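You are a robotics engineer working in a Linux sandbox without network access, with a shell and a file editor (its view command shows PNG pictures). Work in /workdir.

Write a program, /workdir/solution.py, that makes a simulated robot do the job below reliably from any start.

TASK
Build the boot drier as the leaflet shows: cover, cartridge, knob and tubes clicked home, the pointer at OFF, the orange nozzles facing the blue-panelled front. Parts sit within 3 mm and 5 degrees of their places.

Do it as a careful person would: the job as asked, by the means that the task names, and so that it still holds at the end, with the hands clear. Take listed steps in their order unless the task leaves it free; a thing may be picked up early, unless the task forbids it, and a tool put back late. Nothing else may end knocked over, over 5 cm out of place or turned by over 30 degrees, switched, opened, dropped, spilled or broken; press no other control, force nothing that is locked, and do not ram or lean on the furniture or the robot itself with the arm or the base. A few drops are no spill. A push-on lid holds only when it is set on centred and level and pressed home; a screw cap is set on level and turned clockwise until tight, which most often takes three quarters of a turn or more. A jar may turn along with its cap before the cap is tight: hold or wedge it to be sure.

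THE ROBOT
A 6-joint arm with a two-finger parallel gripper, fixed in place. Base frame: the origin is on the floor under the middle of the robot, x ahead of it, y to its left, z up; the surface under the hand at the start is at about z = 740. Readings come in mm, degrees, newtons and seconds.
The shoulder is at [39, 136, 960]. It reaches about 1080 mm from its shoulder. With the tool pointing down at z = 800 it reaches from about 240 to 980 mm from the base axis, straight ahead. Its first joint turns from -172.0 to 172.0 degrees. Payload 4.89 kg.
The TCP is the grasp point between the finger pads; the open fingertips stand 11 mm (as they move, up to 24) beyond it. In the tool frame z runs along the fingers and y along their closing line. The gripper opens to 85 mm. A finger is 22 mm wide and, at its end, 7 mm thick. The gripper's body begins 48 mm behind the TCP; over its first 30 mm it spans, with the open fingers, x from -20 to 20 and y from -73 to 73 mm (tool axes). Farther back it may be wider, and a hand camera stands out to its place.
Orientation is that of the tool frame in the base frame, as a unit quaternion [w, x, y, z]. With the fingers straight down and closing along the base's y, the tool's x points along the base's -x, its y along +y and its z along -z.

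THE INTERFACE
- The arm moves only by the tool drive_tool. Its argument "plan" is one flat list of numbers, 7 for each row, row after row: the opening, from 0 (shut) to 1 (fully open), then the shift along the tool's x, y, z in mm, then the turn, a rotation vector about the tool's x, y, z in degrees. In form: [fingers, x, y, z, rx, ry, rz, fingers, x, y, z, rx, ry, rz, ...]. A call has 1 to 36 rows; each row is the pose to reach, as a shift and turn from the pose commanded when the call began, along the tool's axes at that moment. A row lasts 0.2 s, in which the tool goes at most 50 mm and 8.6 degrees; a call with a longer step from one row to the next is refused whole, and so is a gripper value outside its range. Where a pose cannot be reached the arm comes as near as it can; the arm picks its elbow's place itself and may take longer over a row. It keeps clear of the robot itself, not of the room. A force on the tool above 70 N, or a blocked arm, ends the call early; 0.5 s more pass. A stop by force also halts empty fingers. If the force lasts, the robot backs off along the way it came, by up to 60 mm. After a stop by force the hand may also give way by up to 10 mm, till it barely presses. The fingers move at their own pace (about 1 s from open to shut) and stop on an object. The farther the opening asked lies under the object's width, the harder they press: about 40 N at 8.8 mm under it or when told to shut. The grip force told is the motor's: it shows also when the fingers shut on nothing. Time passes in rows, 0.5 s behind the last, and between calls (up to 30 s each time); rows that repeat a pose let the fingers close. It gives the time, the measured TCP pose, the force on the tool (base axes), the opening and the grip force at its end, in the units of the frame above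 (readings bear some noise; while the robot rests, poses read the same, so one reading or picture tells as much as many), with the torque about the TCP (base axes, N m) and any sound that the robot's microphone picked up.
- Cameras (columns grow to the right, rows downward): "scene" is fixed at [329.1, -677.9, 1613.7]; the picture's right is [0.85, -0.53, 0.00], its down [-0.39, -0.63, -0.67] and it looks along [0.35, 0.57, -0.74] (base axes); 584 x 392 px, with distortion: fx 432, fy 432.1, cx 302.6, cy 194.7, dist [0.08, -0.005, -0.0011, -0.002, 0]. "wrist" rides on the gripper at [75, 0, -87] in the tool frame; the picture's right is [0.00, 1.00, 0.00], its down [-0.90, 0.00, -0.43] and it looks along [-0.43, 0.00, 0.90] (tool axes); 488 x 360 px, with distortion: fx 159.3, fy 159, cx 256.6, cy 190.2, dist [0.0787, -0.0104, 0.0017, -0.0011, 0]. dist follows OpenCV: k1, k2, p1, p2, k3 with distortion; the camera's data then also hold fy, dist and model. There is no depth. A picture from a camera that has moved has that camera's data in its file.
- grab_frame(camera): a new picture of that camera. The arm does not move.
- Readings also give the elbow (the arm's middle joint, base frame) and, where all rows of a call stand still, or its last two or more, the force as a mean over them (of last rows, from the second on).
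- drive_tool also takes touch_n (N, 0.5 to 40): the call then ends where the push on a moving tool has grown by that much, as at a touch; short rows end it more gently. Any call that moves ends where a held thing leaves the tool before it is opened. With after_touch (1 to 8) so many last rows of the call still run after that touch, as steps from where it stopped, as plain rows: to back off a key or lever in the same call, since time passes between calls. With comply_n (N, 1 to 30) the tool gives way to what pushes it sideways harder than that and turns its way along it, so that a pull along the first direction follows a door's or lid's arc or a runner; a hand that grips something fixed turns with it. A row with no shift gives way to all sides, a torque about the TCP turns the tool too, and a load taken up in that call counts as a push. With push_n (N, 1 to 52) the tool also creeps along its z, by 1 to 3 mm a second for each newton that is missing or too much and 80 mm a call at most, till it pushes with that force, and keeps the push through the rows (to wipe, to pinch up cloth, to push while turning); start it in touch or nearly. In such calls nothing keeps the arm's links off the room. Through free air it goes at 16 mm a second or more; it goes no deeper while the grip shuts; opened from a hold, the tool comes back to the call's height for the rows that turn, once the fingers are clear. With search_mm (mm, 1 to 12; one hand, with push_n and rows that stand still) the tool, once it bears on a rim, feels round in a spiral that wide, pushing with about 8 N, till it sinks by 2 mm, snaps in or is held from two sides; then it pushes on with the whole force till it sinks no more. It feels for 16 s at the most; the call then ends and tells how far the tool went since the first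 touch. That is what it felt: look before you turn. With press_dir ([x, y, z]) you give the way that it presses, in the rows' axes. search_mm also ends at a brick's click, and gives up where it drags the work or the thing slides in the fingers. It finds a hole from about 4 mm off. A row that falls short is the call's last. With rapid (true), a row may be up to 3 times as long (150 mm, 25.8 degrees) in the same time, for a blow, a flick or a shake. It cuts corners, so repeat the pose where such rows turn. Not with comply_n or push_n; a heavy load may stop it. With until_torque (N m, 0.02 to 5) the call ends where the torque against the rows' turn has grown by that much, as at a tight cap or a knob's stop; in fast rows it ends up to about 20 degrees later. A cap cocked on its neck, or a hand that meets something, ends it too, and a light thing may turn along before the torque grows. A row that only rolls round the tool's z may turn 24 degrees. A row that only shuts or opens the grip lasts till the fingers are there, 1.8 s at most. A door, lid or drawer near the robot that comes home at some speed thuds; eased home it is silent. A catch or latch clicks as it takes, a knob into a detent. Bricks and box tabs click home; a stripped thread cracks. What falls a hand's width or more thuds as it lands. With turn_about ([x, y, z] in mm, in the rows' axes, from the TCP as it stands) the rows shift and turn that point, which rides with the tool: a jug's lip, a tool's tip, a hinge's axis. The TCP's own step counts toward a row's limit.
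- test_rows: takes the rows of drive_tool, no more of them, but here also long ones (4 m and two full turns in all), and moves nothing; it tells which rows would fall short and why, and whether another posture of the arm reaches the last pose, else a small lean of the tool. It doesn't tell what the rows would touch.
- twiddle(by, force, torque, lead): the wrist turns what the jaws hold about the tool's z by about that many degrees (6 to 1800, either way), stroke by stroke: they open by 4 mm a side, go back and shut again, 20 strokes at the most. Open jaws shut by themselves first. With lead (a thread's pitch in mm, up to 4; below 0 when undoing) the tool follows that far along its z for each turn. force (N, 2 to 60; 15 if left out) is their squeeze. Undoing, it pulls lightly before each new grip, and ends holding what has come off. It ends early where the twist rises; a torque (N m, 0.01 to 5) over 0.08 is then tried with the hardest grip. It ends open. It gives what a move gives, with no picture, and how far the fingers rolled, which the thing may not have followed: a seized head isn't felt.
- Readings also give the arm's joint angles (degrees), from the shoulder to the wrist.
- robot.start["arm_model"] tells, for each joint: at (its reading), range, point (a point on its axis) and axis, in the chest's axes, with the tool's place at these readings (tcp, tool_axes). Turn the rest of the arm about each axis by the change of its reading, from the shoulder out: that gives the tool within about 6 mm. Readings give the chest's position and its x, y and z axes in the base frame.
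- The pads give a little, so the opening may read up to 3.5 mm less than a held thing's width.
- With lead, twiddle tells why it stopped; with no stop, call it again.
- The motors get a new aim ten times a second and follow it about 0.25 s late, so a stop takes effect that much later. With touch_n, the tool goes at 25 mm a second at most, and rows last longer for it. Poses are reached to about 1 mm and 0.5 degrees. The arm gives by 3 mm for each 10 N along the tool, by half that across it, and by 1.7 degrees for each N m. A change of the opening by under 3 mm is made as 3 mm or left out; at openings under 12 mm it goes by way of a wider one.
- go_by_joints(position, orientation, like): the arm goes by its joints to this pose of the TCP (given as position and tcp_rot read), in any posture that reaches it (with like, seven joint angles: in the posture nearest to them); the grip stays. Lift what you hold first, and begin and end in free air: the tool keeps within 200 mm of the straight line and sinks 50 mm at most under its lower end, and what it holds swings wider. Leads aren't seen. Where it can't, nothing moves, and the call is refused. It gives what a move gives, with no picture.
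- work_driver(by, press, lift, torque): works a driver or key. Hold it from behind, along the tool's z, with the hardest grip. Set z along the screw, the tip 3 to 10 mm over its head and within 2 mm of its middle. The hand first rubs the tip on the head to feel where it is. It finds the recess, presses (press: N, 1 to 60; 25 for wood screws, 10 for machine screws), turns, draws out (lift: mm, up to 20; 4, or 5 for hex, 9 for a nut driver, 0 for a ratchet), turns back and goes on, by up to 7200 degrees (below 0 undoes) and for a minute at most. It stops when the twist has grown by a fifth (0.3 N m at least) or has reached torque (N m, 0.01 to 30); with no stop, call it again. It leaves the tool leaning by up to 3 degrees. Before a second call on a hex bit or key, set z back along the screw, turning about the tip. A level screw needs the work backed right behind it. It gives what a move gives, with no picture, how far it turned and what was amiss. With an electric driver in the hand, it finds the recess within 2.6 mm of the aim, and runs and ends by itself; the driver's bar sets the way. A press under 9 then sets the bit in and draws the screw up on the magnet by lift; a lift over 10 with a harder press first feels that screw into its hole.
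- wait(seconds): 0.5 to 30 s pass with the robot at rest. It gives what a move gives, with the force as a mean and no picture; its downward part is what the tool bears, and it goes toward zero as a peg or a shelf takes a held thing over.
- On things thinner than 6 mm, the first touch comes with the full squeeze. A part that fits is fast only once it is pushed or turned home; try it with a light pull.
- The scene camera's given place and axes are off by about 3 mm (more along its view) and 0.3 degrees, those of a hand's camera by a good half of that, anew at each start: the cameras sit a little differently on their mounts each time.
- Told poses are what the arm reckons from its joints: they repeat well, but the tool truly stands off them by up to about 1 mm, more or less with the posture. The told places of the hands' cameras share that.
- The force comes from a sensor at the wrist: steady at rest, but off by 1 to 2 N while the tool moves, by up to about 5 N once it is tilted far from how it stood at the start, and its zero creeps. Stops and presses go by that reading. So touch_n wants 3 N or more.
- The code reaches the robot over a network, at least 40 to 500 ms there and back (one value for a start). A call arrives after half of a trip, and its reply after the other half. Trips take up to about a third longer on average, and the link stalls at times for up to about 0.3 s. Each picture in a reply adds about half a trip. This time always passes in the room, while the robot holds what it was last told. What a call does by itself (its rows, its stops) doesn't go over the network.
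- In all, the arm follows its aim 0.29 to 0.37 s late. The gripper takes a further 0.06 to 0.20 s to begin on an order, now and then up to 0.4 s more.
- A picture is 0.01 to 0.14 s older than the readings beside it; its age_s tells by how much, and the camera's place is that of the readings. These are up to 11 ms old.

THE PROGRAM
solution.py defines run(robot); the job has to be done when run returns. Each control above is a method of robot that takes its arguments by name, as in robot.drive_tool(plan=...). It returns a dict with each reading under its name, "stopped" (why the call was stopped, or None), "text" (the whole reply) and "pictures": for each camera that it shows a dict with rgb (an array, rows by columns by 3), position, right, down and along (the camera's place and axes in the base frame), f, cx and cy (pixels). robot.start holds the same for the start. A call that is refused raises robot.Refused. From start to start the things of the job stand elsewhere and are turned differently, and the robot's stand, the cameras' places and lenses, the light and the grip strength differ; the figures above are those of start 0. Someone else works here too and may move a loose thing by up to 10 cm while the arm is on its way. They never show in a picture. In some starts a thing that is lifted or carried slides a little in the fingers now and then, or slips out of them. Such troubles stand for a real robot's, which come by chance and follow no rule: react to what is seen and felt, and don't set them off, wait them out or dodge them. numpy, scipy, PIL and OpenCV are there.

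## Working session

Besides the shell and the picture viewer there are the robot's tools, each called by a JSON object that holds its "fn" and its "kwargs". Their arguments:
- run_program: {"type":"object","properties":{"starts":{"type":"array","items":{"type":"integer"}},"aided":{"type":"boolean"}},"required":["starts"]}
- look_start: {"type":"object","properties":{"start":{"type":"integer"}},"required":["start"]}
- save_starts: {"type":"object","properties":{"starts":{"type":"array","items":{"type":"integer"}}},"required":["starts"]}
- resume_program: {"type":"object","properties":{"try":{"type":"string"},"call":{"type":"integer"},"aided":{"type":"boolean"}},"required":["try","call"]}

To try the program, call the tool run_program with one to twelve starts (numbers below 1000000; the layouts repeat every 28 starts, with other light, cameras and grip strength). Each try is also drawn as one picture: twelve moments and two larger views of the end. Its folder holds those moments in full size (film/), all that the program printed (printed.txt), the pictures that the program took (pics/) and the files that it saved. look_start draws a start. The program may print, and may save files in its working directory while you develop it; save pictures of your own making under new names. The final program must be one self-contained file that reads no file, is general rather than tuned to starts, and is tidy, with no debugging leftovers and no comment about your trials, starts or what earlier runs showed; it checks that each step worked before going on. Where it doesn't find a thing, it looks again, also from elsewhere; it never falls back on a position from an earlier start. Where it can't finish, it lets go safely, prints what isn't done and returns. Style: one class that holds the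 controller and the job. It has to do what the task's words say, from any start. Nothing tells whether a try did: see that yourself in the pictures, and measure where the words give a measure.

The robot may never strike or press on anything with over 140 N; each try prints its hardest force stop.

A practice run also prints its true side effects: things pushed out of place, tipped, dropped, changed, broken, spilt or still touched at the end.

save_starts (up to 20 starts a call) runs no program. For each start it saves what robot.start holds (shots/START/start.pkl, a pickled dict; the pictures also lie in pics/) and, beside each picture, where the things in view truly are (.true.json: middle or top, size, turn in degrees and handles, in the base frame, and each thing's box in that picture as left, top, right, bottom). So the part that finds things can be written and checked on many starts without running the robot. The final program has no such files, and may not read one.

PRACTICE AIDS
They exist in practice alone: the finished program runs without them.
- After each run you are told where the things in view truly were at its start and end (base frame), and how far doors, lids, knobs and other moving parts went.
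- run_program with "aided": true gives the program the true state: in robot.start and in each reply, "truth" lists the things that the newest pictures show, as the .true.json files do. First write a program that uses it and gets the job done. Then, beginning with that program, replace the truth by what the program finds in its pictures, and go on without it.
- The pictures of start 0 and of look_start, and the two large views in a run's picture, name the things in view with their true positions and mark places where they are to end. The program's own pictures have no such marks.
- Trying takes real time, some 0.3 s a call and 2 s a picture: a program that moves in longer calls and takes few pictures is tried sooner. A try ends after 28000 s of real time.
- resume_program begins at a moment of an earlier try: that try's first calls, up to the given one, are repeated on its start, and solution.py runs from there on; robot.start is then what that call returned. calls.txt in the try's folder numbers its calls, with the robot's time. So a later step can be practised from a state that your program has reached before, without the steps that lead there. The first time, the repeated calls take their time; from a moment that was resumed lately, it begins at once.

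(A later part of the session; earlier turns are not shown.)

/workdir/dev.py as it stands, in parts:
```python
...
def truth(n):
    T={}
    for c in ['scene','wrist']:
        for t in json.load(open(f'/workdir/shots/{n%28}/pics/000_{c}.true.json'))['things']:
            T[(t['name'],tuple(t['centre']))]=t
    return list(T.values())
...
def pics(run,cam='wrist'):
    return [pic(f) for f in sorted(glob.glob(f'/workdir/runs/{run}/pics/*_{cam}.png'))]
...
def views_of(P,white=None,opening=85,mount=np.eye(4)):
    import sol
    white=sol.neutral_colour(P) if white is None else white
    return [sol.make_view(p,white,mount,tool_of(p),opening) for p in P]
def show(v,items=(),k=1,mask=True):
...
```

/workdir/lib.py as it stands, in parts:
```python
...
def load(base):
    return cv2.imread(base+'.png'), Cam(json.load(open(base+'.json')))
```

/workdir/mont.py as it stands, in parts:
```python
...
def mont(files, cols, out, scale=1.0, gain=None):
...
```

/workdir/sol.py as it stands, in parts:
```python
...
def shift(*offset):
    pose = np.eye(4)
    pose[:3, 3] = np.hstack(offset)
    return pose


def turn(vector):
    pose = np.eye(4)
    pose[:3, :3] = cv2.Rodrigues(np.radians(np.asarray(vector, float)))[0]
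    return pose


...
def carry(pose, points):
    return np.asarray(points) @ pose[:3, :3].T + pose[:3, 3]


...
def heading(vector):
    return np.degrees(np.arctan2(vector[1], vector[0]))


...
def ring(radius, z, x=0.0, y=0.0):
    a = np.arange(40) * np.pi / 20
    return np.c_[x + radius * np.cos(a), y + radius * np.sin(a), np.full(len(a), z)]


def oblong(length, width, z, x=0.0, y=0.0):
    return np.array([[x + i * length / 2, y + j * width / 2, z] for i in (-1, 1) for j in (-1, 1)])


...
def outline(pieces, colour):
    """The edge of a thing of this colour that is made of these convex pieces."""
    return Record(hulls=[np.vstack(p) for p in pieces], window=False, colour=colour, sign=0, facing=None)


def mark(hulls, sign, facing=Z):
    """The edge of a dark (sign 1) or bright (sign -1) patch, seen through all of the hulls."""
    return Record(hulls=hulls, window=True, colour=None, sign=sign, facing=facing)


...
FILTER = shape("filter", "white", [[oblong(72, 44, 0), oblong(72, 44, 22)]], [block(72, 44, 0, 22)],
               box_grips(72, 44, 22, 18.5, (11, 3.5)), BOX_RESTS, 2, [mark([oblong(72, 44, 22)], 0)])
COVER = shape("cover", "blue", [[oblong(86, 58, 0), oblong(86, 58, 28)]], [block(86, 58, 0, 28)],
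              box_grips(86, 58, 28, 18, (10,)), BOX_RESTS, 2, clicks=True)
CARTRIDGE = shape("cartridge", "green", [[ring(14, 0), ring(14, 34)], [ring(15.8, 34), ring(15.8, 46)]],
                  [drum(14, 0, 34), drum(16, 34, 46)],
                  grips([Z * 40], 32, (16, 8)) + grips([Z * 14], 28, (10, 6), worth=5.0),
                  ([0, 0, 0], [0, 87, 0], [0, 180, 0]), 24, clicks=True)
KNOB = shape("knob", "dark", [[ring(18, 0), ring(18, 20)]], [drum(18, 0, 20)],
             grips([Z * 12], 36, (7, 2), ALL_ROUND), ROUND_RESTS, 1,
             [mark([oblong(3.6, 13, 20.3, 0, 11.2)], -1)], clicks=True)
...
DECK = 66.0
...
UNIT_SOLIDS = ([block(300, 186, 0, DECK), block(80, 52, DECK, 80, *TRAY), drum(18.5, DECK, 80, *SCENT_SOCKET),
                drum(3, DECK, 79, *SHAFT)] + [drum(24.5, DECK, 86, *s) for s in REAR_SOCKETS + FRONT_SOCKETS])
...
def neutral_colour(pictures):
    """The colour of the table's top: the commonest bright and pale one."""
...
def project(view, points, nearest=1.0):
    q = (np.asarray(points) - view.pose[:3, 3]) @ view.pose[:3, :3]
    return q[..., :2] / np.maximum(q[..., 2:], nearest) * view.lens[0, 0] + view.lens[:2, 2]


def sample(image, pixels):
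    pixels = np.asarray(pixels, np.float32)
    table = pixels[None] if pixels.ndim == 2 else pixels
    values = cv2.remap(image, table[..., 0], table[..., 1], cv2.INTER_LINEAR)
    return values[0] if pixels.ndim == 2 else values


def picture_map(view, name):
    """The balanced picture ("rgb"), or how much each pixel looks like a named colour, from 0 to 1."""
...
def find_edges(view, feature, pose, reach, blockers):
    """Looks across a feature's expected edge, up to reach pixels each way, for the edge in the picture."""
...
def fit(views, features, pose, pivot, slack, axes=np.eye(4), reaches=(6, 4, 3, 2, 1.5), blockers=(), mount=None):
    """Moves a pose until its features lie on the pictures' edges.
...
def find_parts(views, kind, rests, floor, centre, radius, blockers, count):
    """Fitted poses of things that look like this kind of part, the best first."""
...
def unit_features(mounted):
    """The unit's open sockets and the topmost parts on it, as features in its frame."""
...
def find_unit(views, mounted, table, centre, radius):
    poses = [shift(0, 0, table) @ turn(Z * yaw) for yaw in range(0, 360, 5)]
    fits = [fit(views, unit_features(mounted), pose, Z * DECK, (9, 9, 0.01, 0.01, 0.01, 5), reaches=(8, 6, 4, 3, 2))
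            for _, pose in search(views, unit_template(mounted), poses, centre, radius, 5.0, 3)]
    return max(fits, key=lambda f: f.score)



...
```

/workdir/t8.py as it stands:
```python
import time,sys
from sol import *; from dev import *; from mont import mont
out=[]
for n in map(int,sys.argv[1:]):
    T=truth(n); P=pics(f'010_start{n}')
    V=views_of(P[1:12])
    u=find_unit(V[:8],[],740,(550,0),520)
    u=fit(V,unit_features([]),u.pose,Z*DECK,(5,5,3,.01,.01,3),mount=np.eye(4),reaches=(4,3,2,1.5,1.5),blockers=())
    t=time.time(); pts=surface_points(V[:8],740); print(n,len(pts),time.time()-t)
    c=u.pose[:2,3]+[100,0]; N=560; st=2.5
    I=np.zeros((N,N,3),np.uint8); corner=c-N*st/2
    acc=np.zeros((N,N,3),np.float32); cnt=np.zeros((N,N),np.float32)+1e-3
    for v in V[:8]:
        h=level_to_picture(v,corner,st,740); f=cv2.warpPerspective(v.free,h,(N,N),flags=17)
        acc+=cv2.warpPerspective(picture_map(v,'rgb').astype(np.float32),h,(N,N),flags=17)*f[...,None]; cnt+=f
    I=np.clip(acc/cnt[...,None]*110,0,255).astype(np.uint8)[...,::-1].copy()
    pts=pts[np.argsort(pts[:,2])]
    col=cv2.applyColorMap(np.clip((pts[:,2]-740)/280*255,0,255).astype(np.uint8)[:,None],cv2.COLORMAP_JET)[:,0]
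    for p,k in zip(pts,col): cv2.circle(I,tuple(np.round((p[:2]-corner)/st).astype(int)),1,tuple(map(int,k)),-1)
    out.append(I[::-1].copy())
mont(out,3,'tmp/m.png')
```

View /workdir/tmp/m.png

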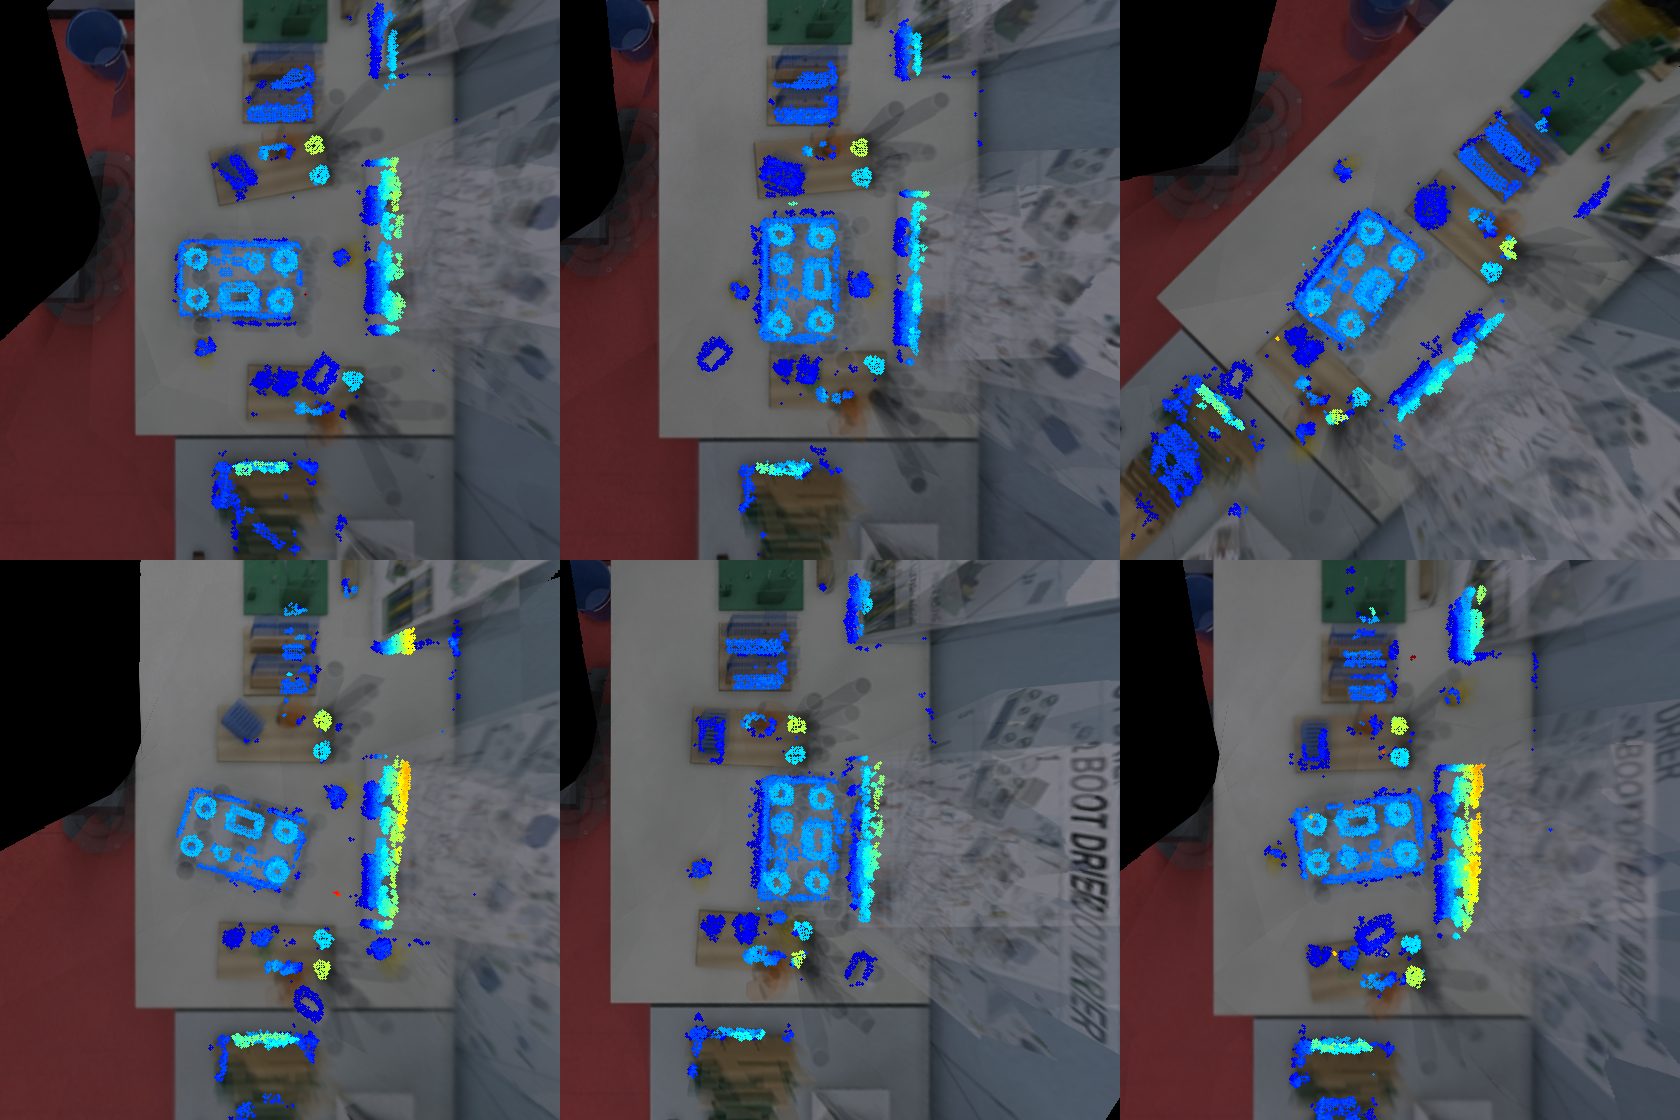

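```bash
cd /workdir
python - <<'E'
import pickle,numpy as np
for n in (0,1,5,12,22):
    S=pickle.load(open(f'shots/{n}/start.pkl','rb'))
    print(n,S['chest position'],S['chest axes'],S['joint angles'])
print(S.keys()); print(S['arm_model']); print({k:v for k,v in S['pictures']['wrist'].items() if k!='rgb'})
E
cat > t9.py <<'E'
from sol import *; from dev import *; from mont import mont
P=pics('007_start1'); W=neutral_colour(P[1:18])
V=views_of(P[18:31],W)
mont([show(v,mask=False)[20:340,90:470] for v in V[:12]],4,'tmp/m.png')
E
python t9.py
```

```text
0 [0.0, 0.0, 960.2] [[1.0, 0.0, 0.0], [0.0, 1.0, 0.0], [0.0, 0.0, 1.0]] [8.9, -7.8, 0.0, 104.2, 96.4, 90.1, 8.7]
1 [-0.0, -0.1, 960.1] [[1.0, -0.0002, 0.0], [0.0002, 1.0, 0.0], [0.0, 0.0, 1.0]] [-23.9, -16.7, 0.0, 123.6, 106.9, 90.0, -24.0]
5 [0.0, -0.1, 959.9] [[1.0, 0.0004, 0.0], [-0.0004, 1.0, 0.0], [0.0, 0.0, 1.0]] [-72.7, 13.7, 0.0, 84.9, 98.7, 90.0, -72.7]
12 [0.0, 0.1, 959.9] [[1.0, 0.0, 0.0], [0.0, 1.0, 0.0], [0.0, 0.0, 1.0]] [-54.0, 5.4, 0.0, 95.6, 101.1, 90.0, -54.0]
22 [-0.1, 0.1, 960.1] [[1.0, 0.0, 0.0], [0.0, 1.0, 0.0], [0.0, 0.0, 1.0]] [45.8, -2.1, 0.0, 105.4, 103.3, 90.1, 45.8]
dict_keys(['stopped', 'text', 'time', 'position', 'tcp_rot', 'wrist_force', 'wrist_torque', 'width', 'gripper_force', 'joint angles', 'elbow', 'chest position', 'chest axes', 'pictures', 'arm_model'])
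{'at': [45.81, -2.1, 0.0, 105.39, 103.28, 90.08, 45.83], 'range': [[-170.0, 170.0], [-95.0, 112.0], [0.0, 0.0], [2.0, 164.0], [-66.0, 273.0], [-170.0, 170.0], [-175.0, 175.0]], 'point': [[60.0, 0.0, 0.0], [-39.0, 96.2, 0.0], [-39.0, 96.2, 0.0], [44.1, -6.3, 424.7], [310.0, 267.3, 334.6], [218.9, 355.8, 334.6], [288.7, 427.4, 234.6]], 'axis': [[0.0, 0.0, 1.0], [-0.7171, 0.697, 0.0], [0.0, 0.0, 0.0], [-0.7171, 0.697, 0.0], [0.7171, -0.697, 0.0], [-0.697, -0.7171, 0.0001], [0.001, -0.001, -1.0]], 'slides': [False, False, False, False, False, False, False], 'tcp': [288.9, 427.2, 92.6], 'tool_axes': [[-1.0, 0.0003, -0.001], [0.0003, 1.0, -0.001], [0.001, -0.001, -1.0]]}
{'position': array([ 214.4,  428.4, 1139.9]), 'right': array([ 5.0e-04,  1.0e+00, -1.3e-03]), 'down': array([9.024e-01, 1.000e-04, 4.311e-01]), 'along': array([ 0.4311, -0.0015, -0.9024]), 'f': 159.3, 'cx': 256.6, 'cy': 190.2, 'fy': 159.0, 'dist': array([ 0.0787, -0.0104,  0.0017, -0.0011,  0.    ]), 'model': 'radial', 'age_s': 0.033}
```

View /workdir/tmp/m.png

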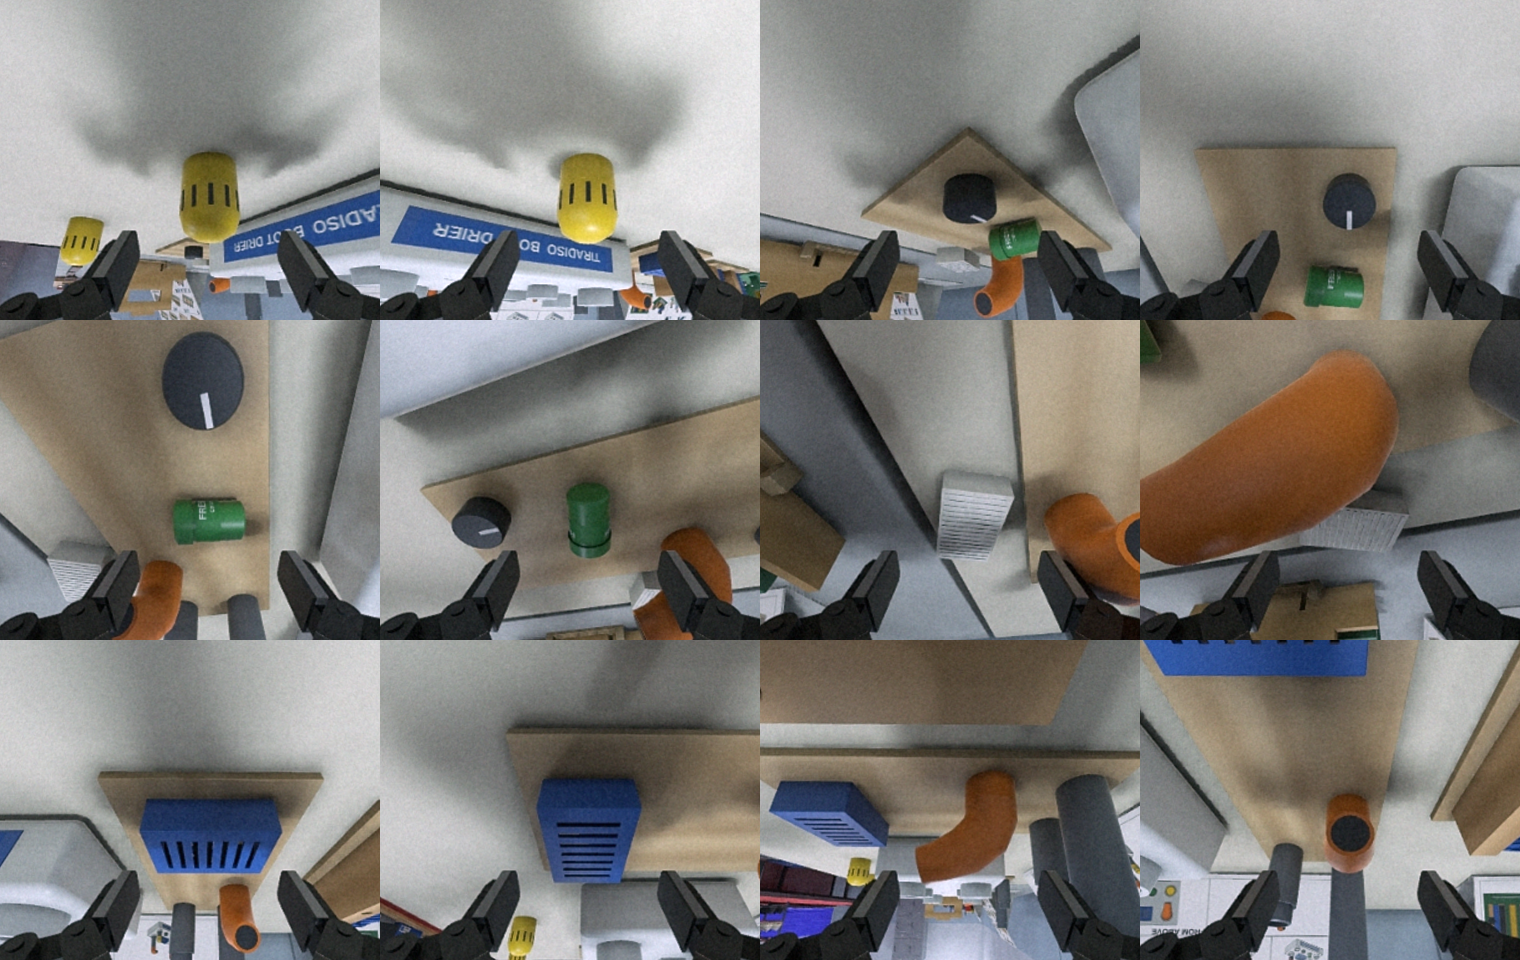

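```bash
cd /workdir; cat > t9.py <<'E'
from sol import *; from dev import *; from mont import mont
P=pics('007_start1'); W=neutral_colour(P[1:18])
U=views_of(P[1:18],W); u=find_unit(U[:6],[],740,(550,-400),420)
u=fit(U,unit_features([]),u.pose,Z*DECK,(5,5,3,.01,.01,3),mount=np.eye(4),reaches=(6,4,3,2,1.5,1.5))
print(u.score,u.pose[:3,3],u.mount[:3,3])
V=views_of(P[18:31],W,mount=u.mount)
T={NAMES.get(t['name']):t for t in truth(1)}
out=[]
def rect(v,pose,z,half,k):
    g=np.arange(-half,half,1/k); pts=np.dstack([*np.meshgrid(g,-g),np.full((len(g),len(g)),z)])
    I=sample(picture_map(v,'rgb').astype(np.float32),project(v,carry(pose,pts)))
    I=np.clip(I/np.percentile(I,98)*255,0,255).astype(np.uint8)[...,::-1].copy()
    for a in range(-half,half+1,10 if half>30 else 5):
        for b in range(-half,half+1,10 if half>30 else 5): cv2.circle(I,(int((a+half)*k),int((b+half)*k)),1,(0,0,255),-1)
    return I
for kind,idx,half,k in ((KNOB,(3,4,5),25,8),(COVER,(8,9),50,4),(FILTER,(6,7),50,4),(CARTRIDGE,(3,4,5),0,0)):
    t=T[kind.name]; vs=[V[i] for i in idx]
    F=find_parts(vs,kind,kind.rests[1:2] if kind is CARTRIDGE else kind.rests[:1],740,t['centre'],30,UNIT_SOLIDS,1)[0]
    f=fit(vs,kind.features[:1] if kind is KNOB else kind.features,F.pose,kind.middle,(5,5,5,3,3,5))
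    print(kind.name,t['centre'],t['yaw'],carry(f.pose,kind.middle),heading(f.pose[:,0]),f.pose[:3,2],f.score,f.support)
    if kind is KNOB: f.pose=f.pose@turn(Z*(t['yaw']-heading(f.pose[:,0])))
    if half: out+=[rect(v,f.pose,kind.height,half,k) for v in vs[:2]]
    else:
        g=fit(vs,kind.features,f.pose@shift(kind.middle)@turn(Y*180)@shift(-kind.middle),kind.middle,(5,5,5,3,3,5)); print('flip',g.score,g.support)
        for v in vs[1:]:
            c=project(v,carry(f.pose,kind.middle)).astype(int); out.append(show(v,[(kind.features,f.pose)],4,False)[c[1]*4-200:c[1]*4+200,c[0]*4-200:c[0]*4+200])
mont(out,4,'tmp/m.png')
E
python t9.py
```

```text
0.9047625013981047 [ 515.61867156 -500.72069942  740.11410643] [-2.12947013 -0.71741655 -0.18909985]
knob [307.0, -612.0, 758.0] -135.0 [ 307.43465395 -612.99622711  755.95268993] -1.8412254083685327 [ 0.05508772 -0.01389592  0.99838482] 0.6731615849055596 0.8010734704587809
cover [628.0, -265.0, 762.0] -135.0 [ 628.38988846 -265.90112043  761.54670038] 44.815447914139654 [ 0.00546597 -0.001894    0.99998327] 0.8985439502860196 0.9029669621222628
filter [296.0, -812.0, 751.0] 111.0 [ 299.40393654 -821.0755865   750.75500267] 110.87565212332731 [-2.10384823e-04 -1.45780830e-02  9.99893712e-01] 0.3634551895760982 0.5149172971135383
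cartridge [354.0, -676.0, 763.0] 33.0 [ 353.73389818 -677.54923381  763.16501357] -125.3569391906282 [-0.83839019 -0.54157149  0.06166216] 0.491801867185789 0.6312375350505234
flip 0.3973211128321417 0.5180301976571413
```

View /workdir/tmp/m.png

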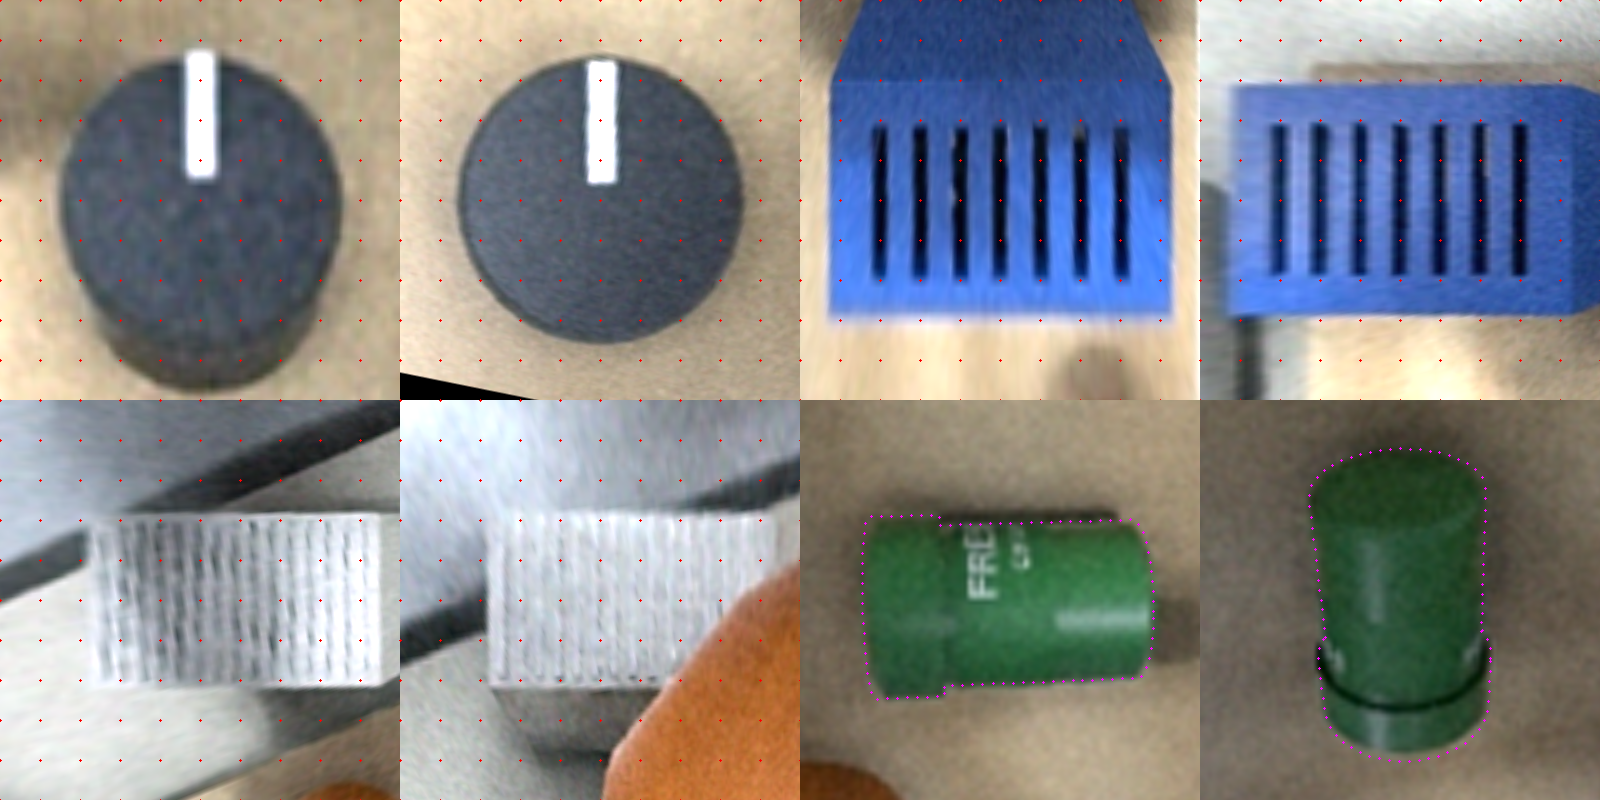

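```bash
cd /workdir; cat > t10.py <<'E'
from sol import *; from dev import *; from mont import mont
import sol
P=pics('007_start1'); W=neutral_colour(P[1:18])
U=views_of(P[1:18],W); u=find_unit(U[:6],[],740,(550,-400),420)
u=fit(U,unit_features([]),u.pose,Z*DECK,(5,5,3,.01,.01,3),mount=np.eye(4),reaches=(6,4,3,2,1.5,1.5))
V=views_of(P[18:31],W,mount=u.mount)
print({t['name']:t['size'] for t in truth(1) if t['name'] in NAMES})
vs=[V[i] for i in (2,3,4,5)]
p0=shift(307.4,-613,748)@turn(Z*-135)
def rms(feats,pose):
    E=[find_edges(v,f,pose,2,()) for v in vs for f in feats]; E=[e for e in E if e]
    o=np.hstack([e.offset for e in E]); w=np.hstack([e.weight for e in E]); return np.sum(w*np.exp(-.5*(o/.4)**2))/w.sum()
R=[]
for r in (17.2,17.5,17.8,18):
  for h in (17,18,19,20):
    for z0 in (0,):
        F=[outline([[ring(r,z0),ring(r,h)]],'dark')]
        f=fit(vs,F,p0,Z*10,(3,3,.01,.01,.01,.01)); R.append((rms(F,f.pose),r,h,z0,f.pose))
R.sort(key=lambda a:-a[0]); print([np.round(a[:4],2) for a in R[:5]]); p=R[0][4]
R=[]
for z in (18,19,19.5,20,20.5):
  for y0,y1 in ((2,17),(2,17.5),(2,18),(1.5,17.5),(2.5,17.5)):
    for w in (3,3.3,3.6,4):
        F=[mark([oblong(w,y1-y0,z,0,(y0+y1)/2)],-1)]
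        f=fit(vs,F,p,Z*10,(.01,.01,.01,.01,.01,5)); R.append((rms(F,f.pose),z,y0,y1,w,heading(f.pose[:,0])))
R.sort(key=lambda a:-a[0]); print([np.round(a,2) for a in R[:5]])
E
python t10.py
```

```text
{'blower unit': [300.0, 187.0, 86.0], 'orange boot nozzle': [41.0, 76.0, 80.0], 'yellow glove cap': [41.0, 41.0, 55.0], 'air filter': [72.0, 44.0, 22.0], 'long tube': [38.0, 38.0, 148.0], 'short tube': [38.0, 38.0, 88.0], 'blue filter cover': [86.0, 58.0, 28.0], 'green scent cartridge': [32.0, 32.0, 46.0], 'timer knob': [36.0, 36.0, 20.0]}
[array([ 0.77, 17.8 , 19.  ,  0.  ]), array([ 0.71, 17.8 , 18.  ,  0.  ]), array([ 0.71, 18.  , 17.  ,  0.  ]), array([ 0.66, 18.  , 18.  ,  0.  ]), array([ 0.62, 17.5 , 20.  ,  0.  ])]
[array([   0.83,   20.5 ,    2.  ,   17.  ,    3.3 , -135.31]), array([   0.82,   20.5 ,    2.  ,   18.  ,    3.3 , -135.32]), array([   0.82,   20.5 ,    2.  ,   17.5 ,    3.3 , -135.3 ]), array([   0.77,   20.5 ,    1.5 ,   17.5 ,    3.3 , -135.3 ]), array([   0.76,   20.5 ,    2.  ,   17.  ,    3.6 , -135.35])]
```

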